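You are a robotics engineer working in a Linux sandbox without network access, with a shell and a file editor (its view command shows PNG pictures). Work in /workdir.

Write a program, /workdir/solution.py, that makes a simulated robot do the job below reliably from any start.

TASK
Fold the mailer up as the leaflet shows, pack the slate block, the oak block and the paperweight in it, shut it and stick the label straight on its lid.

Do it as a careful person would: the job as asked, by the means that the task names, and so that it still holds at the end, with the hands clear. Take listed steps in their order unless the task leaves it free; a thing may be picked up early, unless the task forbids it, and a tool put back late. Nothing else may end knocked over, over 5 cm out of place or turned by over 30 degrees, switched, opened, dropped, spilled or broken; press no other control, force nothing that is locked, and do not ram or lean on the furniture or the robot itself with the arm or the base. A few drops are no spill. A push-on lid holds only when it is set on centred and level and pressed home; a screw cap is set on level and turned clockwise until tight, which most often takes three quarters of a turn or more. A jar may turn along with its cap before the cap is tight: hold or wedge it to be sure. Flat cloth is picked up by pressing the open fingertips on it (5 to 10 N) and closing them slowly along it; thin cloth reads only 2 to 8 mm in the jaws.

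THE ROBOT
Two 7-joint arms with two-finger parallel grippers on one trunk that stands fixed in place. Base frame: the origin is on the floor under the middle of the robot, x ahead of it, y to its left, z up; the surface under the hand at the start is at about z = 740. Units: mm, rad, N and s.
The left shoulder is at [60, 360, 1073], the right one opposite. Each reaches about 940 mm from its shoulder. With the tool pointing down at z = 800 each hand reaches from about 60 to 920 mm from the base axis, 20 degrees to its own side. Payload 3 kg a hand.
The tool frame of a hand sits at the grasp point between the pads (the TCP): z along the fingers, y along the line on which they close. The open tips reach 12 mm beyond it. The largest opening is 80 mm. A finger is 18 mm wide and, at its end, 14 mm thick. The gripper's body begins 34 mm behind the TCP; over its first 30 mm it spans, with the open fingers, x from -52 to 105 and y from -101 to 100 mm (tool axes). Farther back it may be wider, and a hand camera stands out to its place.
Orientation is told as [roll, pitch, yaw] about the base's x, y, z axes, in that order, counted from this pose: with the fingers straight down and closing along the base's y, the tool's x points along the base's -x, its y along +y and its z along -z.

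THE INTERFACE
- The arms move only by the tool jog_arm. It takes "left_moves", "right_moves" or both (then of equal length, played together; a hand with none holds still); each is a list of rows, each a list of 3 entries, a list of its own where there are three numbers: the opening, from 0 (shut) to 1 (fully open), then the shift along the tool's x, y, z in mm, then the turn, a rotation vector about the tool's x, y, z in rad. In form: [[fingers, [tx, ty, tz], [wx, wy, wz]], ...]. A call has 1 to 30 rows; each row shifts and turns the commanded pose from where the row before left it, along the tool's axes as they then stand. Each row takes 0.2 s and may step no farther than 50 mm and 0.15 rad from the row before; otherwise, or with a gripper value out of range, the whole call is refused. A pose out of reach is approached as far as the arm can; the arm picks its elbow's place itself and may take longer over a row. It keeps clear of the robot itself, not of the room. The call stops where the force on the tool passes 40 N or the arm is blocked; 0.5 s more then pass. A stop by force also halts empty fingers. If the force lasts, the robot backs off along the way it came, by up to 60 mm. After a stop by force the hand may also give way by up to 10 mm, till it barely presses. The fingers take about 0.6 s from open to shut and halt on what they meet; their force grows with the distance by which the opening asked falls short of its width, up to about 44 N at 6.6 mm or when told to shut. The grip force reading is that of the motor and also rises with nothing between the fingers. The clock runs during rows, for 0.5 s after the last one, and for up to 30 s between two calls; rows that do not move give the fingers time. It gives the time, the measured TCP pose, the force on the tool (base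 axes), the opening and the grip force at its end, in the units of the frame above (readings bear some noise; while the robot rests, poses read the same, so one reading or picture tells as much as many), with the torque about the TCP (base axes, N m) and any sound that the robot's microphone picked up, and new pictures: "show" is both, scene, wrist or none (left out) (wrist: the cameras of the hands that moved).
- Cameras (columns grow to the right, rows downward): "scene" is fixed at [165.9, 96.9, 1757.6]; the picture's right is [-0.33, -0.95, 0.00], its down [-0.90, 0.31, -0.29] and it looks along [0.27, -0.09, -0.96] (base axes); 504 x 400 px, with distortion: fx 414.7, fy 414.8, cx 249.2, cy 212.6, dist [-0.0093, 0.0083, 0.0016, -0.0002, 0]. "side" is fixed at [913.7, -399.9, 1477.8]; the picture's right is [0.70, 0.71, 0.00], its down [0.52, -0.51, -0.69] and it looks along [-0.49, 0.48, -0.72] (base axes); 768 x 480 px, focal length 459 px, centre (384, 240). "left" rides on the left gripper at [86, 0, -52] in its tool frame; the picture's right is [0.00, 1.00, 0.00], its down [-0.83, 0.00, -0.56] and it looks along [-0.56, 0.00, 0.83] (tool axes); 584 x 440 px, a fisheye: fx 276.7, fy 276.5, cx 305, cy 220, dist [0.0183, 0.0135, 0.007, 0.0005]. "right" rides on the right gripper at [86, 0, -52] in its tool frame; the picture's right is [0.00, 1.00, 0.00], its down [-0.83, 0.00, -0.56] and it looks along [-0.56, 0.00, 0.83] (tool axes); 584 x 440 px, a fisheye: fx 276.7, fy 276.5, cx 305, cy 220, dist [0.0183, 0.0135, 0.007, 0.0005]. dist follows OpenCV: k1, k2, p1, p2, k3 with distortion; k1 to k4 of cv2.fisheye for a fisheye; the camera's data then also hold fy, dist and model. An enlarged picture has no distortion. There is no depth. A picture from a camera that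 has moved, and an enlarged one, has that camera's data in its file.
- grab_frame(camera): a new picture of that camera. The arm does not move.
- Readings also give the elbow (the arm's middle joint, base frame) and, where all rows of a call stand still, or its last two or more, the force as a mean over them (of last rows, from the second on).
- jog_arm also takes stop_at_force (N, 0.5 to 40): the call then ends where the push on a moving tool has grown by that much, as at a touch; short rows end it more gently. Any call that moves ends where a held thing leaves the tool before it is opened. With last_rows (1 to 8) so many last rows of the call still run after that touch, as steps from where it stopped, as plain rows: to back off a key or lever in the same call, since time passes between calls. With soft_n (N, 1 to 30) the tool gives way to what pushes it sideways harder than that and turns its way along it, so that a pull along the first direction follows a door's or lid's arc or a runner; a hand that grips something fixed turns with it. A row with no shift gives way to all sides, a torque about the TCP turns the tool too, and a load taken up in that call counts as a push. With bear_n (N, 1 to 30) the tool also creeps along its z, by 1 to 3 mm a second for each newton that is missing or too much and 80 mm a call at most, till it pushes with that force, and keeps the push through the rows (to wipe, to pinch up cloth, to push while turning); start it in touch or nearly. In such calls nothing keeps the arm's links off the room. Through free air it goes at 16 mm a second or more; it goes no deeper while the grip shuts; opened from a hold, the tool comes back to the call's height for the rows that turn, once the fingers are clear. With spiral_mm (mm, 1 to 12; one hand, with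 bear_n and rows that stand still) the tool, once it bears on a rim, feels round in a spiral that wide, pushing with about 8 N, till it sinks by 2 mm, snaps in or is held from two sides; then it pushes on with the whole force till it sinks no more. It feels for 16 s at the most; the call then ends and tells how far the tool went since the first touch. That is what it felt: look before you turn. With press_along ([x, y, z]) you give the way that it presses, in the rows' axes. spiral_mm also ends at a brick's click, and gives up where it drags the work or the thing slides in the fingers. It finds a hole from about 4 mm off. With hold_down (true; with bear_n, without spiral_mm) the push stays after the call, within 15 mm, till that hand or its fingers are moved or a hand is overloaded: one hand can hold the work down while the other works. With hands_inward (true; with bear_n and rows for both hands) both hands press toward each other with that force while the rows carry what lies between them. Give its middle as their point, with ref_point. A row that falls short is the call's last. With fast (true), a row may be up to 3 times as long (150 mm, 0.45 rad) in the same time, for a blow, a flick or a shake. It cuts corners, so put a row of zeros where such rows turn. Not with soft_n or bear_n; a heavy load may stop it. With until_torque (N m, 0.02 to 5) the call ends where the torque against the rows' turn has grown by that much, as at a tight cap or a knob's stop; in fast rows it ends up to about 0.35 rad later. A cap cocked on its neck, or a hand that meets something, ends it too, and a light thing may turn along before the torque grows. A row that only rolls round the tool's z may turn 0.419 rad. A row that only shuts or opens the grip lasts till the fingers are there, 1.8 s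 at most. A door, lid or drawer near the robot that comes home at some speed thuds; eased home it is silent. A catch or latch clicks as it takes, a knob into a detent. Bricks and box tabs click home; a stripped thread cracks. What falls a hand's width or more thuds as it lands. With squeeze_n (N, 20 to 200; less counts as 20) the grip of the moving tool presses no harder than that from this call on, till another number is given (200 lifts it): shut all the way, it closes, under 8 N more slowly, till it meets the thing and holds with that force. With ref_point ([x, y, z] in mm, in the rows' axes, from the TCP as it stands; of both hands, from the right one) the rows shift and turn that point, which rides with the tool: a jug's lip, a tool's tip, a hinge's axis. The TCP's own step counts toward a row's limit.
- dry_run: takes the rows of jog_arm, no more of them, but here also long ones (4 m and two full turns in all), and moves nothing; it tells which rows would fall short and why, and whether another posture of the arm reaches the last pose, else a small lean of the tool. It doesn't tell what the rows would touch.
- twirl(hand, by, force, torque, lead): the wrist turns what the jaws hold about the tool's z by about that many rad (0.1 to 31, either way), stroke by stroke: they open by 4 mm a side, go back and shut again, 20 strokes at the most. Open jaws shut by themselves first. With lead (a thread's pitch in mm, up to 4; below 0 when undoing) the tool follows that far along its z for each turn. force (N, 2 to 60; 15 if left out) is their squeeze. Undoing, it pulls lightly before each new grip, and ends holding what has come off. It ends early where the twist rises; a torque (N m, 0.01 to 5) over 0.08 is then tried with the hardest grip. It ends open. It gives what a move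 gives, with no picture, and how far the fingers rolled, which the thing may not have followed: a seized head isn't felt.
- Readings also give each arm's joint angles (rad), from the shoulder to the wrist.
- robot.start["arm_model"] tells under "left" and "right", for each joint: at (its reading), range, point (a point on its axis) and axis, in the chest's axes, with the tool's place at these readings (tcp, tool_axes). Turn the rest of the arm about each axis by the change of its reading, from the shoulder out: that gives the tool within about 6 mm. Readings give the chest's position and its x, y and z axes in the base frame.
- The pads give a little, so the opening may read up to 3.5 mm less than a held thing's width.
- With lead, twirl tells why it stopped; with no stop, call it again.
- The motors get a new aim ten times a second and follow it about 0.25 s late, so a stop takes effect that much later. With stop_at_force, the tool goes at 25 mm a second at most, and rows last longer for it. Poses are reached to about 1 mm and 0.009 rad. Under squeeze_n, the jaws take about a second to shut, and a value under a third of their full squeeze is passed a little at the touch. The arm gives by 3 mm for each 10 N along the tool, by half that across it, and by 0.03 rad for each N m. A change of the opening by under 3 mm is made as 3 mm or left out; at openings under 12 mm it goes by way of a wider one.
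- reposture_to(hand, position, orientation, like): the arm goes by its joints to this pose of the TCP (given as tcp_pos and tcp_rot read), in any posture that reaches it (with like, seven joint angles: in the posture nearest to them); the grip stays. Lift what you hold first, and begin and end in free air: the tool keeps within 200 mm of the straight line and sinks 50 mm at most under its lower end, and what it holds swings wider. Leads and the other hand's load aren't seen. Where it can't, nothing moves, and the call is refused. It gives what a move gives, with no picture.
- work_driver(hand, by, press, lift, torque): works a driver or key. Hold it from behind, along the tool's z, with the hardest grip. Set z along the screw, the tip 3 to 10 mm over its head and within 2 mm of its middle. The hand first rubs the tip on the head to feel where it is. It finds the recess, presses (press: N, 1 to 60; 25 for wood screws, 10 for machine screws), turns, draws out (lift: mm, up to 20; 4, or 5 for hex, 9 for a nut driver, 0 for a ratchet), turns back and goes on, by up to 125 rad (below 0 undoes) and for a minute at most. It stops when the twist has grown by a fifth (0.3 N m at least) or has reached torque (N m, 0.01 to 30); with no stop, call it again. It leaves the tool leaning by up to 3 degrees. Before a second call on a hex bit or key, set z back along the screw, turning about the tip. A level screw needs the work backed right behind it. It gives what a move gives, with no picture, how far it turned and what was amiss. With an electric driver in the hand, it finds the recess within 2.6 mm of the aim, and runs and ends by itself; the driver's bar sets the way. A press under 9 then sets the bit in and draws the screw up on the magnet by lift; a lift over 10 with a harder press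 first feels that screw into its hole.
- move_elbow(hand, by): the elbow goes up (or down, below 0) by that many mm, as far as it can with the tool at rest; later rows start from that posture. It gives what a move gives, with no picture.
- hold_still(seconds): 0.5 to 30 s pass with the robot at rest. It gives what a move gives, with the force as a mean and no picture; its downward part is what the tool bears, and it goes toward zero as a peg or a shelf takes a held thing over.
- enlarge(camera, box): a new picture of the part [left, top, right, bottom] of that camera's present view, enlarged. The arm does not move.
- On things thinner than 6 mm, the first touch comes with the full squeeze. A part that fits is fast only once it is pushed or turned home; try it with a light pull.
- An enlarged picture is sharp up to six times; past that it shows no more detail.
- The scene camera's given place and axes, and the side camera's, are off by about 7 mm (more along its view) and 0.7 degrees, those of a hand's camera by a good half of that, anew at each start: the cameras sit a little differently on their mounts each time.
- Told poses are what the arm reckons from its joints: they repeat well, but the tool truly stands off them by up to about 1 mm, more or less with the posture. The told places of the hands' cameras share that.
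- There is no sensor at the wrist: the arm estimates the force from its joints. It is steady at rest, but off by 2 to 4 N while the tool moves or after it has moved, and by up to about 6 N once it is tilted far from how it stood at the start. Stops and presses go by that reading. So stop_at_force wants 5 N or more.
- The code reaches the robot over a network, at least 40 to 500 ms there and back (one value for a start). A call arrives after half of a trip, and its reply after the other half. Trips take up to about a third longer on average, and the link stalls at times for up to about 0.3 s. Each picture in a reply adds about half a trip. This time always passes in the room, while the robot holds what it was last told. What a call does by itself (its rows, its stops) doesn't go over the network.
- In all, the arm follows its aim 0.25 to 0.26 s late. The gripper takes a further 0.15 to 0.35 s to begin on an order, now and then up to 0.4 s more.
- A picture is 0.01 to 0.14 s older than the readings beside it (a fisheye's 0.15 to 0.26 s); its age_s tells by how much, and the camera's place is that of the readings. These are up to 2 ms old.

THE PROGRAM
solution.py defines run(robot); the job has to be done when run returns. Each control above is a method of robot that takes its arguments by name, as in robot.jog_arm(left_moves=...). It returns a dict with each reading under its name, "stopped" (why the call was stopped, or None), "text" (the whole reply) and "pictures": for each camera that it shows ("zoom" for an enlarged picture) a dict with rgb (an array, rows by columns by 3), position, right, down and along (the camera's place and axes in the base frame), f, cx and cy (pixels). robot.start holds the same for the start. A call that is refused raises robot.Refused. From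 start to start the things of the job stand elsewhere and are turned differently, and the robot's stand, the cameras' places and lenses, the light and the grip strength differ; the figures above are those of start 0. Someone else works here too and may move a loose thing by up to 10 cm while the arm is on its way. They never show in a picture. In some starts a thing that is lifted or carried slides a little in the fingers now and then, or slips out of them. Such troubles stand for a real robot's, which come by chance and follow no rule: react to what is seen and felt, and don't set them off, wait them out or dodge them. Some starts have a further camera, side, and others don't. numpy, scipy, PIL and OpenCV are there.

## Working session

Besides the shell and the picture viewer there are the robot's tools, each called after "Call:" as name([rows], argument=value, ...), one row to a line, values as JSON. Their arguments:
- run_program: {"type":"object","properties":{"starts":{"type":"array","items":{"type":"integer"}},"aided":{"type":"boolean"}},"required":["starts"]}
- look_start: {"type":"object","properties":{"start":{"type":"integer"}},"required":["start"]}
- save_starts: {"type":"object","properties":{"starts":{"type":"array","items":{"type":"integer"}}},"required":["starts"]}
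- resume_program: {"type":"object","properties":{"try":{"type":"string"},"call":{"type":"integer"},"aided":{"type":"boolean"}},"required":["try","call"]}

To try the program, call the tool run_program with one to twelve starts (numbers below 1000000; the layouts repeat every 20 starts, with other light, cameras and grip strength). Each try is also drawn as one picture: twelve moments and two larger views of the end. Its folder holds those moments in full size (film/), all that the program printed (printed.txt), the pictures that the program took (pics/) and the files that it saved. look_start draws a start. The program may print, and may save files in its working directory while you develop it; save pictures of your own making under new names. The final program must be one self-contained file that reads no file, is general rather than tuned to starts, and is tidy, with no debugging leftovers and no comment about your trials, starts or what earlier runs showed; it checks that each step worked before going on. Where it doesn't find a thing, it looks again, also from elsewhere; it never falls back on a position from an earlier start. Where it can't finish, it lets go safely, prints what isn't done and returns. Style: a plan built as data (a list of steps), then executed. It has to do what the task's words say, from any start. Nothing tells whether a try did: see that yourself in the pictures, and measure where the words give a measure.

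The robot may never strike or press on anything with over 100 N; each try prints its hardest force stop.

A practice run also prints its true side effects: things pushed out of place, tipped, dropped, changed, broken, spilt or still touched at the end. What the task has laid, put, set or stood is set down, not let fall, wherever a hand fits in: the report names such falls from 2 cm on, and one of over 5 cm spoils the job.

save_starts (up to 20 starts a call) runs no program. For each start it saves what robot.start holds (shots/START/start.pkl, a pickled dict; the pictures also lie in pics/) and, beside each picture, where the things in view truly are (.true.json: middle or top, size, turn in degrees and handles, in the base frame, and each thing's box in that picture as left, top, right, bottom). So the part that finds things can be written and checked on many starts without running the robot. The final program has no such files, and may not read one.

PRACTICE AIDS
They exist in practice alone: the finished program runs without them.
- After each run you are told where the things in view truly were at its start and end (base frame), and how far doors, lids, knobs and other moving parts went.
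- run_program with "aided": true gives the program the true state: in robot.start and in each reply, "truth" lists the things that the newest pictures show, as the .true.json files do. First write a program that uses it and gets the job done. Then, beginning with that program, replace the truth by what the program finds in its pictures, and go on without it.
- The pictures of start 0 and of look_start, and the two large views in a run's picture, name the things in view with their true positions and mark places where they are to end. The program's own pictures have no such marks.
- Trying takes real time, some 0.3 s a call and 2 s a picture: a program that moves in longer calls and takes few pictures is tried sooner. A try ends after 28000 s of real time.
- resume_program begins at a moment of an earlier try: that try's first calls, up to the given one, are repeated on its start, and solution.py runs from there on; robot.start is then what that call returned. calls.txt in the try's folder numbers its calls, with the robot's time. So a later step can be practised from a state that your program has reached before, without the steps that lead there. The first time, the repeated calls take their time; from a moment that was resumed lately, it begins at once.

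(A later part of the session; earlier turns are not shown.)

```bash
cd /workdir && cat src/40_folds.py src/45_pack.py
```

```text
# ================================================================ plans for folding
# Each is written for the working hand at the mailer's +x end; the other end is its mirror image.

LOW, HIGH = 150., 300.          # heights for crossing over the flat blank and over the upright lid


def grip(hand, pose, least=.8, most=6.):
    """Shuts the jaws and makes sure that something of the right thickness is in them."""
    def check(job):
        if not least <= job.arms.width(hand) <= most:
            raise Setback(f'the {hand} jaws shut to {job.arms.width(hand):.0f} mm')
    return [move(hand, opened(pose, 0), 10, squeeze_n=200), Call(check)]


def bear_down(hand, pose, force, forward=0.):
    return [Touch(hand, pose), Press(hand, vec(0, -forward, -force))]


def let_up(hand, pose):
    return move(hand, shifted(pose, z=14), 4)


# ---------------------------------------------------------------- the front wall

def floor_hold(x, turn):
    return tip_at(vec(x, 28, BOARD), -Z, attitude(turn - 90, 33, turn + 90), FULL)


def loosen_front(angles, holder, worker, turn, force=14.):
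    """Lifts the front wall's edge off the table by the friction of a pad's corner, till the crease gives."""
    R = attitude(-65)
    corner = R @ vec(np.sign(R[1, 0]) * 8.6, finger_towards(R, -Y) * FULL / 2, 12)

    def edge(wall, overlap, z=.4):
        return on_panel('front', {'front': wall}, 78, FRONT_EDGE + overlap) - corner + z * Z, R, FULL

    def bear_on_edge(job):
        before = job.push(worker)
        job.move({worker: [edge(0, 6)]}, 1.5)
        job.offset[worker] += np.clip((force - (job.push(worker) - before) @ Y) / 1.3, -1, 10) * Y

    hold, on_floor = floor_hold(30, turn), tip_at(vec(40, -25, BOARD), -Z, R, FULL)
    return [Reach(worker, shifted(on_floor, z=7), LOW), Touch(worker, on_floor),
            move(worker, [shifted(on_floor, z=30), edge(0, -10, 30), edge(0, -10, 3)], 25),
            Reach(holder, shifted(hold, z=7), LOW), *bear_down(holder, hold, 24, 5),
            move(worker, [edge(0, -8), edge(0, -3)], 3), Call(bear_on_edge), move(worker, edge(0, 6), 1.5),
            move(worker, [edge(wall, 6) for wall in (8, 12, 20, 24, 28, 32, 36, 40)], 3),
            move(worker, [edge(30, 4), edge(20, 2), edge(14, -3), edge(14, -20), edge(14, -20, 30)], 4),
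            let_up(holder, hold)]


def raise_front(angles, holder, worker, turn, skew):
    """Gets a fingertip under the loosened wall and folds it far enough over that it springs back upright."""
    def behind(wall, overlap=None):
        R = attitude(skew * np.interp(wall, [90, 141], [25, 12]) - 90, 8, -90)
        frame = panel_frame('front', {'front': wall})[0]
        edge = on_panel('front', {'front': wall}, 80 if skew > 0 else np.interp(wall, [40, 100], [35, 72]), FRONT_EDGE)
        overlap = np.interp(wall, [30, 70, 90], [6, 4, 1.5]) if overlap is None else overlap
        depth, push, finger = np.interp(wall, [8, 14, 40, 80], [5, 8, 8, 12]), frame[:, 2], finger_towards(R, -X)
        if R[:, 2] @ push >= 0:
            return tip_at(edge + depth * frame[:, 1] + overlap * push, push, R, FULL, finger)
        across = unit(np.cross(R[:, 2], np.cross(-frame[:, 1], push)))
        return tip_at(edge + depth * R[:, 2] + overlap * across, across, R, FULL, finger)

    hold = floor_hold(-40, turn)
    return [Reach(holder, shifted(hold, z=7), LOW), Reach(worker, shifted(behind(8, -10), z=6), LOW),
            *bear_down(holder, hold, 20), move(worker, [behind(8, -10), behind(8)], 3),
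            move(worker, [behind(wall) for wall in (14, 22, 30)], 4), move(worker, [behind(wall) for wall in (40, 50, 60)], 6),
            move(worker, [behind(wall) for wall in range(70, 131, 10)], 10), move(worker, behind(141), 4), Wait(8),
            move(worker, [behind(wall) for wall in range(125, 64, -15)]
                 + [shifted(behind(65), y=-10), shifted(behind(65), y=-10, z=60)], 14),
            let_up(holder, hold)]


def front_pinch(angles, x=-52, lean=25, depth=18):
    """The jaws astride the front wall, clear of the work at the +x end."""
    return (on_panel('front', angles, x, FRONT_EDGE + depth, BOARD / 2),
            rot(X, 90 - angles['front']) @ attitude(180, lean, 180), 50)


def take_front(hand, pinch, height):
    before = shifted(pinch, y=-15)
    return [Reach(hand, backed(before, 50), height), move(hand, [before, pinch], 15), *grip(hand, pinch)]


def leave_front(hand, pinch):
    before = shifted(pinch, y=-15)
    return [move(hand, pinch, 10), move(hand, [before, backed(before, 55)], 20)]


def tilted(pinch, angle, lift):
    """The pinch that tips the whole mailer up about the foot of its front wall."""
    foot, turn = vec(0, -51.5, BOARD / 2), rot(X, angle)
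    return foot + turn @ (pinch[0] - foot) + lift * Z, turn @ pinch[1], 0


def tip_up(hand, pinch, *tilts):
    return [PutBack(hand, [move(hand, opened(pinch, 0), 10, turn=.07)]),
            move(hand, [tilted(pinch, *tilt) for tilt in tilts], 15, turn=.1)]


def slide(world, side, holder, way):
    """Draws the mailer over the table by its front wall, through these places."""
    pinch = front_pinch(world.angles)
    path = [BASE.local_pose(place.seen_from(side).pose(shifted(opened(pinch, 0), z=2))) for place in way]
    return [Within(world.mailer.seen_from(side)), *take_front(holder, pinch, HIGH if world.angles['back'] > 20 else LOW),
            Within(BASE), move(holder, path, 15, turn=.07),
            Within(way[-1].seen_from(side)), move(holder, opened(pinch, 0), 4), *leave_front(holder, pinch)]


# ---------------------------------------------------------------- the back wall

def raise_back(angles, holder, worker):
    """Tips the blank up to get a finger under the tuck, then swings the back wall over by that long lever."""
    def lever(wall, bend=1., out=0):
        R = attitude(-90, np.interp(wall, [15, 60, 120], [56, 50, 40]), 0)
        chain, finger = {'back': wall, 'lid': 10 * bend, 'tuck': 2 * bend}, finger_towards(R, X)
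        edge = on_panel('tuck', chain, 77.5 + out - np.interp(wall, [60, 110], [0, 6]), np.interp(wall, [30, 70, 120], [245, 258, 250]))
        corners = list(product((-8.7, 8.7), (0, finger * 14), (0, 22)))
        return edge - support(R, corners, panel_normal('tuck', chain)) - R @ vec(0, finger * FULL / 2, -10), R, FULL

    pinch = front_pinch(angles, -30, 0, 20)
    on_floor = tip_at(vec(-45, 0, BOARD), -Z, attitude(-90, 14, 90), 50)
    on_flap = tip_at(vec(-175, 0, BOARD), -Z, attitude(180, 20, 180), 66)
    return [*take_front(holder, pinch, LOW), *tip_up(holder, pinch, (5, 30), (42, 40)),
            Reach(worker, lever(13, 0, 55), 170), move(worker, lever(13, 0), 15),
            move(holder, [tilted(pinch, 25, 25), tilted(pinch, 0, 0)], 15, turn=.1), *leave_front(holder, pinch),
            Reach(holder, shifted(on_floor, z=25), 130), move(holder, shifted(on_floor, z=7), 6), *bear_down(holder, on_floor, 16),
            move(worker, [lever(wall) for wall in (10, 16, 25, 35, 45, 55, 66)], 18),
            move(worker, [lever(50, .6), lever(38, .3), lever(28, .1)], 25), let_up(holder, on_floor),
            Reach(holder, shifted(on_flap, z=7), 130), *bear_down(holder, on_flap, 18),
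            move(worker, [lever(wall, min(1, (wall - 20) / 40)) for wall in range(40, 131, 10)], 18),
            move(worker, lever(139), 8), Wait(8),
            move(worker, [lever(wall, (wall - 75) / 60) for wall in range(130, 70, -10)] + [lever(70, 0), lever(70, 0, 70)], 25),
            let_up(holder, on_flap)]


# ---------------------------------------------------------------- the side walls

def fold_ears(angles, holder, worker):
    """Hooks each ear part of the way in, then folds both over so that they spring back square."""
    def between(x, y, opening, turn=0):
        R = attitude(180 + turn, 54, turn)
        return vec(x, y, 18) - 12 * R[:, 2], R, opening

    def hook(end, ear, radius, opening=0, turn=0):
        R, cos, sin = between(0, 0, 0, turn)[1], np.cos(np.radians(ear)), np.sin(np.radians(ear))
        point = vec(90 + radius * cos + 1.5 * sin, end * (52 - radius * sin + 1.5 * cos), 18)
        return tip_at(point, vec(-sin, -end * cos, 0), R, opening, finger_towards(R, end * Y) if opening else 0)

    def back(ear, radius):
        return hook(1, ear, radius, np.interp(ear, [0, 30, 50, 70], [66, 52, 36, 30]), np.interp(ear, [30, 90], [0, 22]))

    def front(ear, radius):
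        return hook(-1, ear, radius)

    pinch = front_pinch(angles)
    return [*take_front(holder, pinch, HIGH), Reach(worker, shifted(between(163, 27, 72), z=10), HIGH),
            move(worker, between(118, 27, 72), 15),
            move(worker, [back(*at) for at in ((0, 26), (30, 28), (50, 32), (70, 35), (92, 34))], 8),
            move(worker, [back(65, 37), back(40, 38), shifted(back(35, 38), x=40)], 15),
            move(worker, [shifted(front(0, 26), 45, -20), shifted(front(0, 26), y=-20)], 25),
            move(worker, [front(*at) for at in ((0, 26), (30, 28), (50, 30), (70, 32), (90, 30))], 8),
            move(worker, [front(65, 32), front(38, 34), shifted(front(35, 34), x=35)], 15),
            move(worker, between(150, 2, 70), 20),
            *[move(worker, between(x, 0, opening), 8)
              for x, opening in ((118, 70), (112, 50), (100, 30), (85, 20), (72, 20), (72, 40), (69, 56))],
            Wait(8), move(worker, between(72, 0, 20), 10), move(worker, [between(135, 0, 20), shifted(between(175, 0, 20), z=60)], 15),
            *leave_front(holder, pinch)]


def side_angles(outer, rolled):
    rim = min(.55 * rolled, 90)
    return {('outer', 1): outer, ('rim', 1): rim, ('inner', 1): rolled - rim}


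def raise_side(angles, holder, worker):
    """Lifts the mailer to get a pad under the side flap's end, and creases the outer wall upward."""
    def under(outer, bend=1., out=0):
        R, flap = attitude(-90, np.interp(outer, [30, 80], [40, 22]), 0), side_angles(outer, 14 * bend)
        edge = on_panel(('inner', 1), flap, FLAP_EDGE, -20) + out * X
        return (edge - support(R, [(0, 0, 0), (0, 0, 18)], panel_normal(('inner', 1), flap))
                - R @ vec(0, finger_towards(R, X) * FULL / 2, -6), R, FULL)

    pinch = front_pinch(angles)
    return [*take_front(holder, pinch, HIGH), *tip_up(holder, pinch, (20, 40)),
            Reach(worker, under(10, 0, 40), HIGH), move(worker, under(10, 0), 15), move(holder, opened(pinch, 0), 10, turn=.07),
            move(worker, [under(12, .5)] + [under(outer) for outer in (18, 30, 45, 60, 80)], 12),
            move(worker, [under(60, .6), under(40, 0), under(30, 0), under(30, 0, 35), shifted(under(30, 0, 35), z=50)], 20),
            *leave_front(holder, pinch)]


def roll_side(angles, holder, worker):
    """Rolls the inner wall over the ears and presses its tab home. Until one side is locked the back wall
    leans outward, so the holding hand then keeps it upright by the tuck."""
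    def rolling(outer, rolled):
        R, flap = attitude(-90, np.interp(rolled, [0, 90, 135], [20, 12, 0]), 0), side_angles(outer, rolled)
        push, finger = panel_normal(('inner', 1), flap), finger_towards(R, -X)
        if rolled < 20:
            return (on_panel(('inner', 1), flap, FLAP_EDGE, -22) - support(R, [(0, 0, 0), (0, -finger * 5.5, 22)], push)
                    - R @ vec(0, finger * 45.5, -10), R, 52)
        return tip_at(on_panel(('inner', 1), flap, 167.1 + np.interp(rolled, [20, 90, 135], [43, 47, 56]), -22), push, R, 52, finger)

    def astride(opening, z=41):
        return vec(min(95.5 - opening / 2, 90), -22, z), attitude(-90), opening

    def by_tuck(wall, opening=0, forward=0):
        return on_panel('tuck', {'back': wall}, -45, TUCK_EDGE - 20, BOARD / 2), rot(X, wall - 90 + forward) @ attitude(180), opening

    if angles['outer', -1] < 75:
        pinch, upright = by_tuck(angles['back'], 70, min(14, 90 - angles['back'])), shifted(by_tuck(93), z=-1)
        hold = [Reach(holder, backed(pinch, 40), HIGH), move(holder, pinch, 15), *grip(holder, pinch),
                move(holder, [by_tuck(wall) for wall in np.linspace(angles['back'], 85, 3)[1:]] + [upright], 10)]
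        let_go = [move(holder, opened(upright, 40), 10), move(holder, backed(opened(upright, 40), 50), 20)]
    else:
        hold, let_go = take_front(holder, front_pinch(angles), HIGH), leave_front(holder, front_pinch(angles))
    return [*hold, Reach(worker, shifted(rolling(38, 0), x=20), HIGH),
            move(worker, [rolling(*at) for at in ((38, 0), (50, 6), (70, 12), (90, 15), (90, 30), (90, 50))], 10),
            move(worker, [rolling(90, rolled) for rolled in (70, 90, 110, 128)], 8),
            move(worker, [astride(opening) for opening in (52, 52, 42, 42, 32, 32, 22, 22)], 5),
            move(worker, [astride(0, 39)] * 4, 5, squeeze_n=200), move(worker, astride(0, 29), 2),
            move(worker, opened(astride(0, 29), 24), 2), move(worker, opened(astride(0, 26), 24), 1),
            move(worker, opened(astride(0, 106), 24), 15), *let_go]


# ---------------------------------------------------------------- the lid
# Nothing latches the lid: the spring of its wings and its tuck holds it, so these are creased no further than need be.

def lid_angles(lid, tuck=0, wing=0):
    return {'back': 90, 'lid': lid, 'tuck': tuck, ('wing', 1): wing}


def tuck_pinch(lid, tuck, opening=0, ahead=0):
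    """The jaws astride the tuck's edge at the -x end, where turning it is mostly a roll of the wrist."""
    return (on_panel('tuck', lid_angles(lid, tuck), -58, LID_EDGE + 44, BOARD / 2),
            rot(X, lid + tuck + ahead) @ attitude(0, 70, 180), opening)


def take_tuck(hand, angles):
    pinch = tuck_pinch(angles['lid'], angles['tuck'], 60)
    return [Reach(hand, backed(pinch, 55), HIGH), move(hand, pinch, 15), *grip(hand, pinch)]


def leave_tuck(hand, lid, tuck):
    pinch = tuck_pinch(lid, tuck, 60)
    return [move(hand, opened(pinch, 0), 12, turn=.1), move(hand, pinch, 10), move(hand, backed(pinch, 70), 20)]


def crease_tuck(angles, holder, worker):
    """Here the holding hand is at the +x end."""
    pinch = mirrored(front_pinch(angles))
    return [*take_front(holder, pinch, HIGH), *take_tuck(worker, angles),
            move(worker, [tuck_pinch(lid, tuck, ahead=3) for lid, tuck in ((-3, 12), (-6, 25), (-9, 45), (-11, 65), (-12, 86))], 12, turn=.1),
            Wait(6), *leave_tuck(worker, -2, 52), *leave_front(holder, pinch)]


def crease_lid(angles, worker):
    return [*take_tuck(worker, angles),
            move(worker, [tuck_pinch(lid, tuck) for lid, tuck in ((20, 28), (35, 22), (50, 20), (62, 20))], 12, turn=.1),
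            Wait(8), move(worker, tuck_pinch(48, 30), 12, turn=.1), *leave_tuck(worker, 36, 42)]


def on_wing(wing, lid):
    R, bent = rot(X, .7 * lid) @ attitude(-90, 32, 0), lid_angles(lid, wing=wing)
    return tip_at(on_panel(('wing', 1), bent, 127, 177), panel_normal(('wing', 1), bent), R, FULL, finger_towards(R, -X))


def crease_wing(angles, holder, worker):
    lid = 14
    return [*take_tuck(holder, angles), move(holder, tuck_pinch(lid, 22), 12, turn=.1),
            Reach(worker, shifted(on_wing(-15, lid), 30, 0, 60), HIGH), move(worker, on_wing(-15, lid), 20),
            move(worker, [on_wing(wing, lid) for wing in (0, 20, 40, 60, 80, 92)], 8),
            move(worker, [on_wing(60, lid), on_wing(35, lid), shifted(on_wing(35, lid), 30, 0, 80)], 12),
            *leave_tuck(holder, 28, 42)]


def put_wings_in(angles, holder, worker):
    """Both hands press the wings square and draw the lid down till the side walls have them."""
    def both(poses, speed):
        return Move({worker: poses, holder: [mirrored(pose) for pose in poses]}, speed, {'turn': .06})

    start = shifted(on_wing(25, angles['lid']), 20, 0, 50)
    return [Reach(worker, start, HIGH), Reach(holder, mirrored(start), HIGH), both([on_wing(25, angles['lid'])], 15),
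            both([on_wing(*at) for at in ((55, 24), (75, 20), (95, 20), (95, 30), (95, 40), (70, 40))], 6),
            both([shifted(on_wing(70, 40), 25), shifted(on_wing(70, 40), 70, 0, 90)], 15)]


def shut_lid(angles, holder, worker):
    """Rolls the tuck down with one finger and shuts the lid with the other."""
    def on_tuck(lid, tuck, radius, back=0, opening=None):
        R, bent = rot(X, -back) @ attitude(0), lid_angles(lid, tuck)
        point = on_panel('tuck', bent, 22, LID_EDGE + radius)
        if opening is None:
            hinge, corner = on_panel('lid', bent, 0, 118.3), on_panel('lid', bent, 0, LID_EDGE)
            opening = np.interp(point[2], [hinge[2], corner[2]], [hinge[1], corner[1]]) - point[1]
        return point - R @ vec(0, finger_towards(R, -Y) * opening / 2, 12), R, opening

    def on_lid(lid, spare):
        point = on_panel('lid', lid_angles(lid), 22, LID_EDGE - 48)
        opening = point[1] - on_panel('lid', lid_angles(lid), 0, LID_EDGE, BOARD / 2)[1] + BOARD / 2 + spare
        return point + vec(0, -opening / 2, 12), attitude(0), opening

    start = on_tuck(angles['lid'], min(angles['tuck'] - 8, 60), 46, 15, 78)
    rolling = ((40, 55, 46, 10, 78), (42, 70, 46, 5, 78), (44, 85, 46, 0, 78), (46, 100, 46, 0, 78), (48, 113, 44), (55, 113, 36), (62, 112, 28))
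    closing = ((66, 8), (72, 12), (80, 14), (86, 16), (90, 16))
    R = attitude(180, 22, 180)
    rim = vec(-96.5, 7, 69.5) - 12 * R[:, 2], R, 56
    return [Reach(holder, backed(rim, 30), HIGH), move(holder, shifted(rim, z=6), 8), *bear_down(holder, rim, 14),
            Reach(worker, shifted(start, z=30), HIGH), move(worker, start, 10),
            *[move(worker, [on_tuck(*at)] * 2, 5) for at in rolling], *[move(worker, [on_lid(*at)] * 2, 4) for at in closing],
            move(worker, shifted(on_lid(90, 16), z=-6), 2), Wait(10), move(worker, shifted(on_lid(90, 16), z=6), 3),
            move(worker, shifted(on_lid(90, 16), z=60), 15), move(holder, backed(rim, 14), 4), move(holder, backed(rim, 50), 15)]


# ================================================================ plans for the blocks and the label

CARRY = 140.        # the height at which a block is carried: the hand then clears the lid's wings
ON_RIMS = 35.5      # the height of the hand when its palm lies on the side walls

# The hand is too wide to let a block go nearer than 28 mm to a side wall, so the second one pushes the first aside.
# name: (how far the fingertips reach down its sides, where along the floor it goes down and then where it is left)
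PACKING = {'slate block': (8, [-39]), 'oak block': (6, [18, -12]), 'paperweight': (8, [36])}


def block_grasp(world, name, camera):
    """The jaws across the block, opened as far as its neighbours allow."""
    place, (_, width, height) = world.blocks[name], BLOCKS[name]
    others = [block_box(*other) for other in world.blocks.items() if other[0] != name]
    for spare in (24, 18, 12, 8):
        fingers = place.points([(x, y * (width / 2 + spare / 2 + 14), 8) for x in (-9, 0, 9) for y in (-1, 1)])
        if clearance(np.c_[fingers, np.zeros(len(fingers))], others) > 4:
            break
    return vec(0, 0, height + 12 - PACKING[name][0]), attitude(camera), width + spare


def at_height(pose, z, opening=None):
    return vec(*pose[0][:2], z), pose[1], pose[2] if opening is None else opening


def set_block_down(hand, grasp):
    held = opened(grasp, 0)
    return [move(hand, [at_height(held, CARRY), shifted(held, z=25)], 25), move(hand, shifted(held, z=6), 8), Touch(hand, held),
            move(hand, shifted(held, z=.5), 2), move(hand, shifted(grasp, z=.5), 2), move(hand, shifted(grasp, z=40), 15)]


def take_block(world, name, hand, camera):
    place, grasp, width = world.blocks[name], block_grasp(world, name, camera), BLOCKS[name][1]
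    return [Within(place), Reach(hand, at_height(grasp, CARRY), HIGH), Call(lambda job: job.glance_at_block(hand, name)),
            move(hand, shifted(grasp, z=25), 30), move(hand, grasp, 6), *grip(hand, grasp, width - 4, width + 2),
            PutBack(hand, [Within(place), *set_block_down(hand, grasp)]), move(hand, at_height(grasp, CARRY, 0), 20)]


def park_block(world, name, hand, camera, spot):
    return [*take_block(world, name, hand, camera), Within(spot), *set_block_down(hand, block_grasp(world, name, camera))]


def pack_block(world, name, hand, camera):
    """Carries a block round the upright lid and lowers it as far as the hand goes in."""
    def inside(x, z, opening=0):
        return vec(x, -6, z), attitude(-90), opening

    def is_on_rims(job):
        if abs(job.offset[hand][2]) > 3:
            raise Setback(f'the {name} did not go in')

    stops, (x, y, _) = PACKING[name][1], world.mailer.local(world.blocks[name].origin)
    beside = np.copysign(max(abs(x), 230), x)
    detour = [(vec(beside, -6, CARRY), attitude(-90), 0)] if y > -6 else []
    return [*take_block(world, name, hand, camera), Within(world.mailer),
            move(hand, detour + [inside(stops[0], CARRY), inside(stops[0], 105)], 25),
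            move(hand, inside(stops[0], ON_RIMS + 8), 8), Touch(hand, inside(stops[0], ON_RIMS)), Call(is_on_rims),
            move(hand, [inside(x, ON_RIMS + 1.5) for x in stops], 4),
            move(hand, inside(stops[-1], ON_RIMS + 1.5, BLOCKS[name][1] + 5), 4),
            move(hand, inside(stops[-1], 110, BLOCKS[name][1] + 5), 15)]


LABEL_GRIP = rot(X, 45) @ attitude(0)


def peel_label(hand):
    """The lower pad bends the label's free end up along its arc, so that the jaws can shut on it clear of the feeder."""
    def pad(y, z, opening):
        lower = LABEL_GRIP @ vec(0, finger_towards(LABEL_GRIP, -Z) * opening / 2, -3)
        return vec(0, y - LABEL_LENGTH / 2, FEEDER_TOP + z) - lower, LABEL_GRIP, opening

    return [Reach(hand, pad(-40, 30, 30), 200), move(hand, [pad(-40, -5, 30), pad(0, -5, 30)], 8),
            move(hand, [pad(*at, 30) for at in ((0, 2), (1.5, 9), (6, 18))], 2), *grip(hand, pad(6, 18, 30), 0, 1.5),
            move(hand, pad(40, 85, 0), 4), move(hand, pad(0, 150, 0), 15)]


def lay_label(hand, presser, x, bearing):
    """Lowers the label far end first, pins that end, lets the near end go and presses it on all over."""
    def held(slope, length, opening=0):
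        along = vec(0, -np.cos(np.radians(slope)), np.sin(np.radians(slope)))
        return vec(x, 42, 69.5) + length * along + 3 * LABEL_GRIP[:, 2], LABEL_GRIP, opening

    def dab(y):
        return tip_at(vec(x, y, 68 + .03 * y), -Z, attitude(bearing, 10, bearing), 16)

    pin, parted = tip_at(vec(x, 26, 69), -Z, attitude(bearing, 45, bearing), 16), shifted(held(18, 82, 16), 0, 5.6, 5.6)
    dabs = [step for y in (2, -15, -32, 19, 35)
            for step in (move(presser, shifted(dab(y), z=7), 10), *bear_down(presser, dab(y), 9), move(presser, shifted(dab(y), z=7), 5))]
    return [Reach(hand, shifted(held(49, 85), z=30), 200),
            move(hand, [held(*at) for at in ((49, 85), (44, 85), (35, 84.5), (25, 83), (18, 82))], 4),
            Reach(presser, backed(pin, 40), 200), move(presser, shifted(pin, z=8), 8), *bear_down(presser, pin, 10),
            move(hand, parted, 4), move(hand, shifted(parted, y=-32), 2), move(hand, backed(shifted(parted, y=-36), 90), 15),
            let_up(presser, pin), move(presser, backed(pin, 120), 25), Within(BASE), Reach(hand, REST[hand], HIGH)], dabs


def stick_label(world, side, worker, holder, skew):
    laying, dabs = lay_label(worker, holder, 15 * side, 90 + skew * side * (1 if holder == 'left' else -1))
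    box = Within(world.mailer.seen_from(side))
    return [Within(world.feeder.seen_from(side)), *peel_label(worker), box, *laying, box, *dabs]


REST = {'left': (vec(430, 320, 320), attitude(150), FULL), 'right': (vec(430, -290, 320), attitude(215), FULL)}
```

```bash
cd /workdir && cat src/50_plan.py src/60_job.py
```

```text
# ================================================================ the job, as a list of tasks

Task = namedtuple('Task', 'name done build ways result')    # build(world, **way) gives its steps
Stage = namedtuple('Stage', 'site tasks')                   # done in one place, best near `site`: x, and y from the bench
Plan = namedtuple('Plan', 'name margin steps postures reach outcome')


def fold(name, done, build, ways, result):
    def in_place(world, side, **way):
        return [Within(world.mailer.seen_from(side)), *build(mirrored_angles(world.angles, side), **way)]
    return Task(name, done, in_place, ways, lambda world: world.folded(result))


def past(least, *panels):
    return lambda world: all(world.angles[panel] >= least for panel in panels)


def at_end(*ends):
    """The hand on the side of that end works there, and the other one holds."""
    return [dict(side=end, holder=HANDS[end < 0], worker=HANDS[end > 0]) for end in ends]


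def any_way(**choices):
    return [dict(side=side, holder=holder, worker=worker, **dict(zip(choices, values)))
            for values in product(*choices.values()) for side in (1, -1) for holder, worker in (HANDS, HANDS[::-1])]


def side_wall(name, end):
    ears, outer = [('front ear', end), ('back ear', end)], ('outer', end)
    square = dict.fromkeys([*ears, outer, ('rim', end), ('inner', end)], 90)
    return [fold(f'fold the {name} ears in', past(68, *ears), fold_ears, at_end(end), dict.fromkeys(ears, 87)),
            fold(f'raise the {name} side', past(22, outer), raise_side, at_end(end), {outer: 38}),
            fold(f'roll the {name} side in', lambda world: world.locked(end), roll_side, at_end(end), {**square, 'front': 89, 'back': 89})]


def packing(name):
    def without(world):
        return replace(world, blocks={other: place for other, place in world.blocks.items() if other != name})
    return Task(f'pack the {name}', lambda world: name not in world.blocks, partial(pack_block, name=name), GRASPS, without)


GRASPS = [dict(hand=hand, camera=camera) for hand in ('right', 'left') for camera in (0, 180)]
WINGS = ('wing', 1), ('wing', -1)

JOB = [
    Stage(None, [
        fold('loosen the front wall', past(7, 'front'), loosen_front, any_way(turn=(0, 25, -25)), {'front': 14}),
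        fold('raise the front wall', past(68, 'front'), raise_front, any_way(turn=(0, 25), skew=(1, -1)), {'front': 80})]),
    Stage((460, 350), [
        fold('raise the back wall', past(55, 'back'), raise_back, at_end(1, -1), {'back': 75})]),
    Stage((475, 425), side_wall('right', 1)),
    Stage((490, 385), side_wall('left', -1)),
    Stage((490, 385), [packing(name) for name in BLOCKS]),
    Stage((490, 385), [
        fold('crease the tuck', past(25, 'tuck'), crease_tuck,
             [dict(side=1, holder='right', worker='left'), dict(side=-1, holder='left', worker='right')], {'tuck': 42}),
        fold('crease the lid', past(17, 'lid'), crease_lid,
             [dict(side=1, worker='left'), dict(side=-1, worker='right')], {'lid': 35, 'tuck': 36}),
        fold('crease the left wing', past(20, WINGS[1]), crease_wing, at_end(-1), {WINGS[1]: 34, 'lid': 28}),
        fold('crease the right wing', past(20, WINGS[0]), crease_wing, at_end(1), {WINGS[0]: 34, 'lid': 26}),
        fold('put the wings in', past(75, *WINGS), put_wings_in, at_end(1), {**dict.fromkeys(WINGS, 88), 'lid': 39, 'tuck': 40}),
        fold('shut the lid', past(84, 'lid'), shut_lid, at_end(-1, 1), {'lid': 91, 'tuck': 90}),
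        Task('stick the label on', lambda world: world.labelled, stick_label, any_way(skew=(25, 45, 0)), lambda world: replace(world, labelled=True))]),
]


# ================================================================ choosing where and how to do a task

def lookout(hand, target):
    """A pose, clear of the work, from which the hand's camera sees the target."""
    position = REST[hand][0]
    away = position[:2] - (target.x, target.y)
    bearing = np.degrees(np.arctan2(away[1], away[0]))
    slant = np.degrees(np.arctan2(np.linalg.norm(away) + 86, position[2] + 30))
    return position, attitude(bearing, max(0, slant - 27), bearing), FULL


def as_balls(points):
    return np.c_[points, np.zeros(len(points))]


class Planner:
    GOOD, FAIR = 20., 11.       # margins, in mm

    def __init__(self, arms, linkages):
        self.arms, self.linkages = arms, linkages
        self.chosen = {}        # for each stage, the site last chosen and its margin
        self.margins = {}       # for each task, the margin last found

    def rehearse(self, world, task, way, at_least):
        outcome = task.result(world)
        steps = task.build(world, **way)
        used = {step.hand for step in steps if isinstance(step, Reach)}
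        steps += [Within(BASE), *[Reach(hand, lookout(hand, outcome.mailer), HIGH) for hand in HANDS if hand in used]]
        rehearsal, fixtures = Rehearsal(steps, self.arms.aim), world.fixtures()
        reach = rehearsal.hand_balls()
        margin, postures = clearance(reach, fixtures) + 14, None
        if margin > at_least:
            cloud = cKDTree(world.mailer.points(mailer_points(world.angles)))
            arm_margin, postures = rehearsal.choose(self.linkages, self.arms.joints(), fixtures, cloud, at_least)
            margin = min(margin, arm_margin)
        return Plan(task.name, margin, steps, postures, reach, outcome)

    def best_way(self, world, task, at_least=-60.):
        """The first way of doing a task that keeps a good margin, or else the best one; None if none is above `at_least`."""
        best = None
        for way in task.ways:
            plan = self.rehearse(world, task, way, at_least)
            if plan.postures and plan.margin > at_least:
                best, at_least = plan, plan.margin
                if plan.margin >= self.GOOD + 5:
                    break
        return best

    def all_in_turn(self, world, tasks, at_least):
        """Plans for these tasks, or None. Those that were tight before are tried first."""
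        worlds, plans = [world], {}
        for task in tasks:
            worlds.append(task.result(worlds[-1]))
        for task, before in sorted(zip(tasks, worlds), key=lambda pair: self.margins.get(pair[0].name, 0)):
            plan = plans[task.name] = self.best_way(before, task, at_least)
            self.margins[task.name] = plan.margin if plan else at_least
            if not plan:
                return None
        return [plans[task.name] for task in tasks]

    @staticmethod
    def free_room(world, places):
        """The least room round the mailer in these places, where its floor has to be on the table."""
        points, floor = mailer_points(world.angles), np.c_[rectangle(186, 103), np.zeros(4)]
        outline = np.vstack([place.points(points) for place in places])
        nearest = min(place.points(floor)[:, 0].min() for place in places)
        return min(clearance(as_balls(outline), world.fixtures()), nearest - world.edge, outline[:, 0].min() - 190)

    def sites(self, world, stage):
        x, y = max(stage.site[0], world.edge + 75), world.bench + stage.site[1]
        offsets = sorted(product(range(-120, 121, 30), range(-90, 91, 30), (0, -12, 12)),
                         key=lambda offset: np.linalg.norm(np.multiply(offset, (1, 1.2, 5))))
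        sites = [Place(x + dx, y + dy, turn - 90) for dx, dy, turn in offsets]
        return [site for site in sites if self.free_room(world, [site]) > 15][:40]

    def route(self, world, goal):
        """Places through which the mailer can be drawn to the goal."""
        def through(*places):
            legs = zip(places, places[1:])
            return [a.towards(b, share) for a, b in legs
                    for share in np.linspace(0, 1, 2 + int(max(a.distance(b) / 25, abs(a.turn_to(b)) / 7)))[1:]]

        start = world.mailer
        needed = min(15, self.free_room(world, [start]) - 1)
        ways = [through(start, goal)]
        if self.free_room(world, ways[0]) < needed:
            middle = start.towards(goal, .5)
            ways += [through(start, Place(middle.x + dx, middle.y + dy, start.towards(goal, share).yaw), goal)
                     for dx, dy, share in product(range(-100, 101, 50), range(-100, 101, 50), (0, .5, 1))]
        return max(ways, key=lambda way: min(self.free_room(world, way), needed) - .1 * len(way))

    def choose_site(self, world, stage, tasks):
        """Where the mailer is to stand for these tasks, and their plans there."""
        movable = stage.site and world.angles['lid'] < 15
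        here = self.all_in_turn(world, tasks if movable else tasks[:1], -60)
        site, plans, margin = world.mailer, here, min(plan.margin for plan in here) + 8 if here else -60
        if not movable or margin >= self.FAIR + 8 and self.free_room(world, [site]) > 0:
            return site, plans
        known, good = self.chosen.get(id(stage), (None, self.GOOD))
        for tried, other in enumerate([known] * bool(known) + self.sites(world, stage)):
            if margin >= good - .4 * tried:
                break
            there = self.all_in_turn(replace(world, mailer=other), tasks, margin)
            if there:
                site, plans, margin = other, there, min(plan.margin for plan in there)
        if site is not world.mailer:
            self.chosen[id(stage)] = site, min(self.GOOD, margin - 3)
        return site, plans

    def parking(self, world, name, busy):
        """A plan that takes a block out of the room that is needed."""
        others = [block_box(*other) for other in world.blocks.items() if other[0] != name]
        grid = [Place(x, y, 0) for x in np.arange(world.edge + 60, world.leaflet - 40, 30) for y in np.arange(world.bench + 80, 300, 30)]

        def merit(spot):
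            ball = np.r_[spot.origin + 10 * Z, 40][None]
            return (3 * min(gap(ball, busy), clearance(ball, others + world.fixtures()) - 15, 25)
                    + .3 * min(spot.distance(world.mailer), 330) - .1 * spot.distance(world.blocks[name]))

        plans = []
        for spot, yaw in product(sorted(grid, key=merit)[:-9:-1], (0, 90)):
            spot = Place(spot.x, spot.y, yaw)
            plan = self.best_way(world, Task(f'move the {name} aside', None, partial(park_block, name=name, spot=spot), GRASPS,
                                             lambda before: replace(before, blocks={**before.blocks, name: spot})))
            plans += [plan] * bool(plan)
            if plan and plan.margin >= self.FAIR:
                break
        return max(plans, key=lambda plan: plan.margin, default=None)

    def next_plan(self, world, stage):
        """What to do next for this stage: clear a block away, slide the mailer, or its next task."""
        tasks = [task for task in stage.tasks if not task.done(world)]
        site, plans = self.choose_site(world, stage, tasks)
        if not plans:
            return None
        way = [world.mailer]
        if site is not world.mailer:
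            way += self.route(world, site)
            ways = [dict(side=side, holder=holder) for side, holder in ((1, 'left'), (-1, 'right'), (1, 'right'), (-1, 'left'))]
            plans.insert(0, self.best_way(world, Task('slide the mailer', None, partial(slide, way=way[1:]), ways,
                                                      lambda before: replace(before, mailer=site))))
            if not plans[0]:
                return None
        points = mailer_points(world.angles)
        busy = as_balls(np.vstack([place.points(points[points[:, 2] < 35]) for place in way]))
        if not tasks[0].name.startswith('pack'):
            busy = np.vstack([busy, *[plan.reach[plan.reach[:, 2] - plan.reach[:, 3] < TABLE + 35] for plan in plans]])
        elif site is world.mailer:
            return plans[0]
        for name, place in world.blocks.items():
            if clearance(busy, [block_box(name, place)]) < (8 if len(way) == 1 else 14):
                return self.parking(world, name, busy)
        return plans[0]


# ================================================================ carrying plans out

class Job:
    ATTEMPTS = 5

    def __init__(self, robot):
        self.arms = Arms(robot)
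        self.linkages = {hand: Linkage(robot.start, hand) for hand in HANDS}
        self.planner, self.eyes = Planner(self.arms, self.linkages), Eyes(self.arms, self.linkages)
        self.world, self.frame, self.posture, self.put_backs = None, BASE, None, {}
        self.offset, self.tare = ({hand: np.zeros(3) for hand in HANDS} for _ in range(2))

    def undone(self):
        return [(stage, task) for stage in JOB for task in stage.tasks if not self.world or not task.done(self.world)]

    def work(self):
        """Looks, does the first task that is not yet done, and looks again, till none is left."""
        self.world, attempts = self.eyes.survey(self), Counter()
        while self.undone():
            stage, task = self.undone()[0]
            plan = self.planner.next_plan(self.world, stage)
            if not plan:
                raise Setback(f'found no way to {task.name}')
            attempts[task.name, plan.name] += 1
            if attempts[task.name, plan.name] > self.ATTEMPTS:
                raise Setback(f'could not {plan.name}')
            try:
                self.execute(plan.steps, plan.postures)
                expected = plan.outcome
            except Setback:
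                self.let_go()
                expected = None
            self.go_to_lookouts()
            self.world = self.eyes.look(self, self.world, plan.outcome, expected)

    def execute(self, steps, postures=None):
        self.put_backs = {}
        for index, step in enumerate(steps):
            self.posture = postures.get(index) if postures else None
            getattr(self, type(step).__name__.lower())(*step)

    def let_go(self):
        """Draws the empty hands back, sets down what the others hold, and draws them back too."""
        def withdraw(hand):
            clear = opened(self.arms.aim[hand], max(self.arms.aim[hand][2], min(self.arms.width(hand) + 8, FULL)))
            for pose, speed in ((clear, 5), (backed(clear, 60), 10), (raised_to(backed(clear, 60), HIGH), 25)):
                self.arms.go({hand: [pose]}, speed)

        loaded = {hand: (frame, steps) for hand, (frame, steps) in self.put_backs.items() if self.arms.holds(hand)}
        for hand in sorted(HANDS, key=self.arms.holds):
            for _ in range(3):
                try:
                    if hand in loaded:
                        self.frame, steps = loaded.pop(hand)
                        self.execute(steps)
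                    if self.arms.aim[hand][0][2] < TABLE + HIGH - 1:
                        withdraw(hand)
                    break
                except Setback:
                    continue

    def go_to(self, poses):
        steps = [Within(BASE), *[Reach(hand, pose, HIGH) for hand, pose in poses.items()]]
        fixtures = self.world.fixtures() if self.world else []
        postures = Rehearsal(steps, self.arms.aim).choose(self.linkages, self.arms.joints(), fixtures, cKDTree(np.zeros((1, 3))))[1]
        if not postures:
            raise Setback('a hand could not get out of the way')
        self.execute(steps, postures)

    def go_to_lookouts(self):
        poses = {hand: lookout(hand, self.world.mailer) for hand in HANDS}
        astray = {hand: pose for hand, pose in poses.items() if np.linalg.norm(self.arms.aim[hand][0] - BASE.points(pose[0])) > 20}
        if astray:
            self.go_to(astray)

    # ------------------------------------------------------------ one method for each kind of step

    def within(self, place):
        self.frame = place

    def reach(self, hand, pose, height):
        goal, now = self.frame.pose(pose), self.arms.aim[hand]
        self.offset[hand] = np.zeros(3)
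        if now[0][2] < TABLE + height - 1:
            self.arms.go({hand: [raised_to(now, height)]})
        self.arms.swing(hand, raised_to(goal, height), self.posture)
        if goal[0][2] < TABLE + height - 1 or abs(goal[2] - now[2]) > 1:
            easing = [shifted(goal, z=z) for z in (60, 35, 15, 0) if z == 0 or goal[0][2] + z < TABLE + height]
            self.arms.go({hand: [raised_to(goal, height), *easing]})

    def move(self, paths, speed, options=()):
        return self.arms.go({hand: [self.frame.pose(shifted(pose, *self.offset[hand])) for pose in path]
                             for hand, path in paths.items()}, speed, **dict(options))

    def touch(self, hand, pose):
        self.tare[hand] = self.push(hand)
        if not self.move({hand: [shifted(pose, z=-8)]}, 2.5, {'stop_at_force': 5}):
            raise Setback(f'the {hand} hand felt nothing under it')
        self.offset[hand][2] = self.frame.local(self.arms.pose(hand)[0])[2] - pose[0][2]

    def press(self, hand, force):
        for _ in range(4):
            lack = force - (self.push(hand) - self.tare[hand])
            if abs(lack).max() > 2.5:
                step = self.frame.axes @ np.clip(lack / (5, 5, 3), -5, 5)
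                self.arms.go({hand: [shifted(self.arms.aim[hand], *step)]}, 2)

    def wait(self, seconds):
        self.arms.call('hold_still', seconds=seconds)

    def call(self, function):
        function(self)

    def putback(self, hand, steps):
        self.put_backs[hand] = self.frame, steps

    # ------------------------------------------------------------ for the steps that sense

    def push(self, hand):
        return self.arms.push(hand) @ self.frame.axes

    def glance_at_block(self, hand, name):
        """Looks at the block from just above it, and aims at where it is now."""
        seen = self.eyes.block_under(hand, name, self.frame)
        if not seen or seen.distance(self.frame) > 12 or abs(self.frame.turn_to(seen)) > 12:
            raise Setback(f'the {name} is not where it was')
        self.frame = seen


def run(robot):
    job = Job(robot)
    try:
        job.work()
    except Setback as setback:
        job.let_go()
        print(f'Stopped: {setback}. Not done:', ', '.join(task.name for _, task in job.undone()))
```

```bash
cd /workdir && cat aid.sh tmp/aided.py tmp/dev3.py tmp/v1.py vis0.py
```

```text
#!/bin/bash
cd /workdir; cat $(ls src/[1-6]*.py | grep -v vision) tmp/dev3.py tmp/model.py tmp/aided.py "$@" > solution.py
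LAY = [(357.0, 135.0, -65.0), (612.0, 166.0, 177.0), (471.0, 0.0, -68.0), (644.0, 215.0, -35.0), (358.0, 77.0, -74.0), (543.0, 164.0, -99.0), (562.0, 141.0, -55.0), (611.0, 207.0, -100.0), (555.0, 78.0, -90.0), (356.0, 194.0, -97.0), (387.0, 94.0, -128.0), (350.0, 243.0, -115.0), (484.0, 141.0, -129.0), (459.0, 174.0, 150.0), (364.0, 50.0, -78.0), (375.0, 118.0, -120.0), (525.0, 28.0, -2.0), (535.0, 118.0, -71.0), (523.0, 149.0, -88.0), (381.0, 53.0, -71.0)]
EDGE = [250,350,350,350,250,350,350,450,350,200,250,200,350,300,250,250,300,300,400,250]
BENCH = {5: -300, 13: -300, 14: -300, 9: -250, 3: -250, 11: -250}
def place_of(t): return Place(*t['centre'][:2], t['yaw'])
class Eyes:
    """aided stand-in: takes the pictures, but believes the truth"""
    def __init__(self, arms, linkages): self.arms, self.records = arms, []
    def shoot(self, tag, cameras, **more):
        pics = {}
        for c in cameras:
            self.arms.call('grab_frame', camera=c); p = dict(self.arms.last['pictures'][c]); p.pop('rgb', None); p['call'] = CALLS[0]; pics[c] = p
        self.records.append(dict(tag=tag, pics=pics, joints=self.arms.joints(), widths={h: self.arms.width(h) for h in HANDS}, things=dict(THINGS), seen=dict(SEEN), **more)); pickle.dump(self.records, open('looks.pkl', 'wb'))
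    def survey(self, job):
        self.cameras = list(self.arms.last['pictures'])
        self.shoot('start', self.cameras)
        m = place_of(THINGS['mailer']); n = int(np.argmin([m.distance(Place(*l)) + abs(wrapped(m.yaw - l[2])) for l in LAY]))
        job.world = World(m, dict.fromkeys(PANELS, 0.), {}, Place(2000, 0, 0), EDGE[n], BENCH.get(n, -350), EDGE[n] + 480)
        job.go_to_lookouts(); self.shoot('survey', self.cameras)
        return replace(job.world, mailer=place_of(THINGS['mailer']), blocks={b: place_of(THINGS[b]) for b in BLOCKS}, feeder=place_of(THINGS['label']))
    def look(self, job, before, hoped, expected):
        SEEN.update((expected or before).angles)
        self.shoot('look', self.cameras, before=before.angles, hoped=hoped.angles, ok=bool(expected))
        m = place_of(THINGS['mailer']); w = expected or before
        blocks = {b: place_of(THINGS[b]) for b in BLOCKS if (abs(m.local(place_of(THINGS[b]).origin)[:2]) > (90, 50)).any()}
        return replace(w, mailer=m, angles=dict(SEEN), blocks=blocks)
    def block_under(self, hand, name, place):
        self.shoot('glance', [hand], name=name); p = place_of(THINGS[name]); return Place(p.x, p.y, place.yaw + place.turn_to(p, 180))

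# ---------------------------------------------------------------- development harness (logging)
np.set_printoptions(precision=1, suppress=True, linewidth=200)
import time, pickle
def things(r):
    t = r.get('truth') or []
    if isinstance(t, dict): t = t['things']
    return {x['name']: x for x in t}
SHORT = {'left':'l','right':'r','front':'F','back':'B','wall':'','ear':'e','outer':'O','inner':'I','top':'T','lid':'L','wing':'w','tuck':'K','flap':'','mailer':''}
KEY = {'F': 'front', 'B': 'back', 'L': 'lid', 'K': 'tuck'}
for c, s in (('r', 1), ('l', -1)):
    KEY.update({c + 'Fe': ('front ear', s), c + 'Be': ('back ear', s), c + 'O': ('outer', s), c + 'T': ('rim', s), c + 'I': ('inner', s), c + 'Lw': ('wing', s)})
YEK = {v: k for k, v in KEY.items()}
def short(r): return {''.join(SHORT.get(w, w) for w in n.split()): x['now'] for n, x in things(r).items() if 'now' in x and n.startswith('mailer')}
def brief(a): return ' '.join(f'{YEK[k]}={v:.0f}' for k, v in a.items() if k in YEK and abs(v) > 2.5 and not (abs(v - 90) < 4 and isinstance(k, tuple) and k[0] != 'wing' and a.get(('inner', k[1]), 0) > 80 and k[0] != 'inner'))
def pl(p): return f'({p.x:.0f},{p.y:.0f},{wrapped(p.yaw):.0f})' if p else None
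LOG = open('log.txt', 'w')
def log(*a): print(*a, file=LOG, flush=True)
LOUD = [False]
def say(*a):
    log(*a)
    if LOUD[0]: print(*a)
_call = Arms.call
CALLS, LINK, SEEN, THINGS, STEP = [0], {}, {}, {}, ['']
def call(self, name, **kw):
    before = self.joints(); poses = {h: self.pose(h) for h in HANDS}; CALLS[0] += 1
    _call(self, name, **kw); SEEN.update({KEY[k]: v for k, v in short(self.last).items()}); THINGS.update(things(self.last))
    for h in HANDS:
        q = np.array(kw['like']) if kw.get('hand') == h and 'like' in kw else None
        if kw.get(h + '_moves') and not self.last['stopped']:
            (p, R), q = poses[h], before[h]
            for o, d, w in kw[h + '_moves']:
                p = p + R @ d; R = R @ Rotation.from_rotvec(w).as_matrix(); q = LINK[h].follow(q[None], p, R)[0][0]
        if q is not None and abs(q - self.joints()[h]).max() > .3:
            log(f"   DEVIATES {self.last['t']} {name} {h} from {before[h].round(2).tolist()} model {q.round(2).tolist()} real {self.joints()[h].round(2).tolist()}")
    notes = [l for l in self.last['text'].split('\n') if not l.startswith(('t:', 'left_', 'right_', 'chest', 'stopped in', 'left joints', 'right joints', 'truth', 'picture', 'stops so far')) and l.strip()]
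    m = things(self.last).get('mailer', {})
    log(f"  {CALLS[0]} {STEP[0]} {name[:4]} t={self.last['t']:.0f} [{brief({KEY[k]: v for k, v in short(self.last).items()})}] m{np.round(m.get('centre', [0])).astype(int).tolist()},{m.get('yaw')},{m.get('tilt')} "
        + ' '.join(f"{h[0]}{np.round(self.push(h)).astype(int).tolist()}w{self.width(h):.0f}" for h in HANDS) + (' NOTE ' + ' / '.join(notes)[:200] if notes else ''))
Arms.call = call
def execute(self, steps, postures=None):
    self.put_backs = {}
    for index, step in enumerate(steps):
        self.posture = postures.get(index) if postures else None; STEP[0] = f'{index}{type(step).__name__[0]}'
        try: getattr(self, type(step).__name__.lower())(*step)
        except Setback as e:
            say(f'   SETBACK call {CALLS[0]} step {STEP[0]}: {str(e)[:150]}'); raise
Job.execute = execute
_rehearse, _next = Planner.rehearse, Planner.next_plan
WAYS = {}
def rehearse(self, world, task, way, at_least):
    plan = _rehearse(self, world, task, way, at_least); WAYS[id(plan.steps)] = ','.join(str(v)[:1] if isinstance(v, str) else str(v) for v in way.values()); WAYS['n'] = WAYS.get('n', 0) + 1; return plan
def next_plan(self, world, stage):
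    t = time.process_time(); WAYS.clear(); plan = _next(self, world, stage)
    if plan:
        to = pl(plan.outcome.mailer) if plan.name.startswith('slide') else [pl(p) for n, p in plan.outcome.blocks.items() if n in plan.name] if 'aside' in plan.name else ''
        say(f"{CALLS[0]} t={self.arms.last['t']:.0f} {pl(world.mailer)} [{brief(world.angles)}] > {plan.name} {to} {WAYS[id(plan.steps)]} m={plan.margin:.0f} ({WAYS['n']}r {time.process_time() - t:.0f}s)")
        if plan.margin < 18:
            class J: arms, linkages = self.arms, self.linkages
            for line in explain(J, plan.steps, plan.postures, world.fixtures(), cKDTree(world.mailer.points(mailer_points(world.angles)))): log('      ', line)
            log('       hands vs boxes', [round(float(clearance(plan.reach, [b]))) for b in world.fixtures()])
    return plan
Planner.rehearse, Planner.next_plan = rehearse, next_plan
_init = Job.__init__
def init(self, robot):
    if 'arm_model' not in robot.start: robot.start['arm_model'] = pickle.loads(MODEL)
    _init(self, robot); LINK.update(self.linkages); THINGS.update(things(robot.start)); SEEN.update({KEY[k]: v for k, v in short(robot.start).items()})
Job.__init__ = init
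import sys,glob; sys.path.insert(0,'/workdir'); import vis0
exec(''.join(open(f'/workdir/src/{f}').read() for f in ('10_geo.py','15_model.py','30_vision.py'))); exec(open('/workdir/tmp/layouts.py').read())
np.set_printoptions(precision=1, suppress=True, linewidth=200)
def start_views(s):
    d=vis0.load(s); robot={h:Linkage(d,h).balls(vec(*d[h+'_joint angles'])[None])[0] for h in HANDS}
    return {c:View(c,p,robot) for c,p in d['pictures'].items()}
if __name__=='__main__':
  for s in range(20):
    V=start_views(s); out=[]
    for vs in [list(V.values())]+[[v] for v in V.values()]:
        e=table_edge(vs,np.arange(130,620,4.),np.arange(-250,500,10.),0)
        b=table_edge(vs,np.arange(e+30,e+600,10.),np.arange(-520,-120,4.),1) ; out.append(f'{e:.0f},{b:.0f}')
    print(s,EDGE[s],list(V),out)
import numpy as np, cv2, pickle, json, glob
def project(c, P):
    """base-frame points -> pixels of picture c, and whether they lie ahead of it"""
    Q = (np.asarray(P, float) - np.asarray(c['position'], float)) @ np.array([c['right'], c['down'], c['along']], float).T
    z = np.maximum(Q[..., 2], 1e-6); x = Q[..., 0] / z; y = Q[..., 1] / z
    d = c.get('dist'); ok = Q[..., 2] > 1
    if d is not None and len(d):
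        r2 = x * x + y * y
        if 'fish' in str(c.get('model')):
            r = np.sqrt(r2) + 1e-12; t = np.arctan(r)
            k = t * (1 + d[0] * t**2 + d[1] * t**4 + d[2] * t**6 + d[3] * t**8) / r
            x, y = x * k, y * k; ok &= t < 1.2
        else:
            k = 1 + d[0] * r2 + d[1] * r2**2 + d[4] * r2**3; ok &= r2 < 1.5
            x, y = x * k + 2 * d[2] * x * y + d[3] * (r2 + 2 * x * x), y * k + d[2] * (r2 + 2 * y * y) + 2 * d[3] * x * y
    return np.stack([c['f'] * x + c['cx'], c.get('fy', c['f']) * y + c['cy']], -1), ok
def top(c, z=740, xr=(150, 1000), yr=(-500, 650), res=2.):
    xs = np.arange(xr[1], xr[0], -res); ys = np.arange(yr[1], yr[0], -res)
    P = np.stack(np.broadcast_arrays(xs[:, None], ys[None, :], np.float64(z)), -1)
    uv, ok = project(c, P); uv[~ok] = -10
    return cv2.remap(c['rgb'], uv[..., 0].astype(np.float32), uv[..., 1].astype(np.float32), cv2.INTER_LINEAR)
def load(s): return pickle.load(open(f'/workdir/shots/{s}/start.pkl', 'rb'))
def loadpic(p):
    c = json.load(open(p[:-4] + '.json')); c['rgb'] = cv2.imread(p)[..., ::-1].copy(); return c
def truth(s):
    T = {}
    for f in glob.glob(f'/workdir/shots/{s}/pics/*.true.json'):
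        for t in json.load(open(f))['things']: T[t['name']] = t
    return T
```

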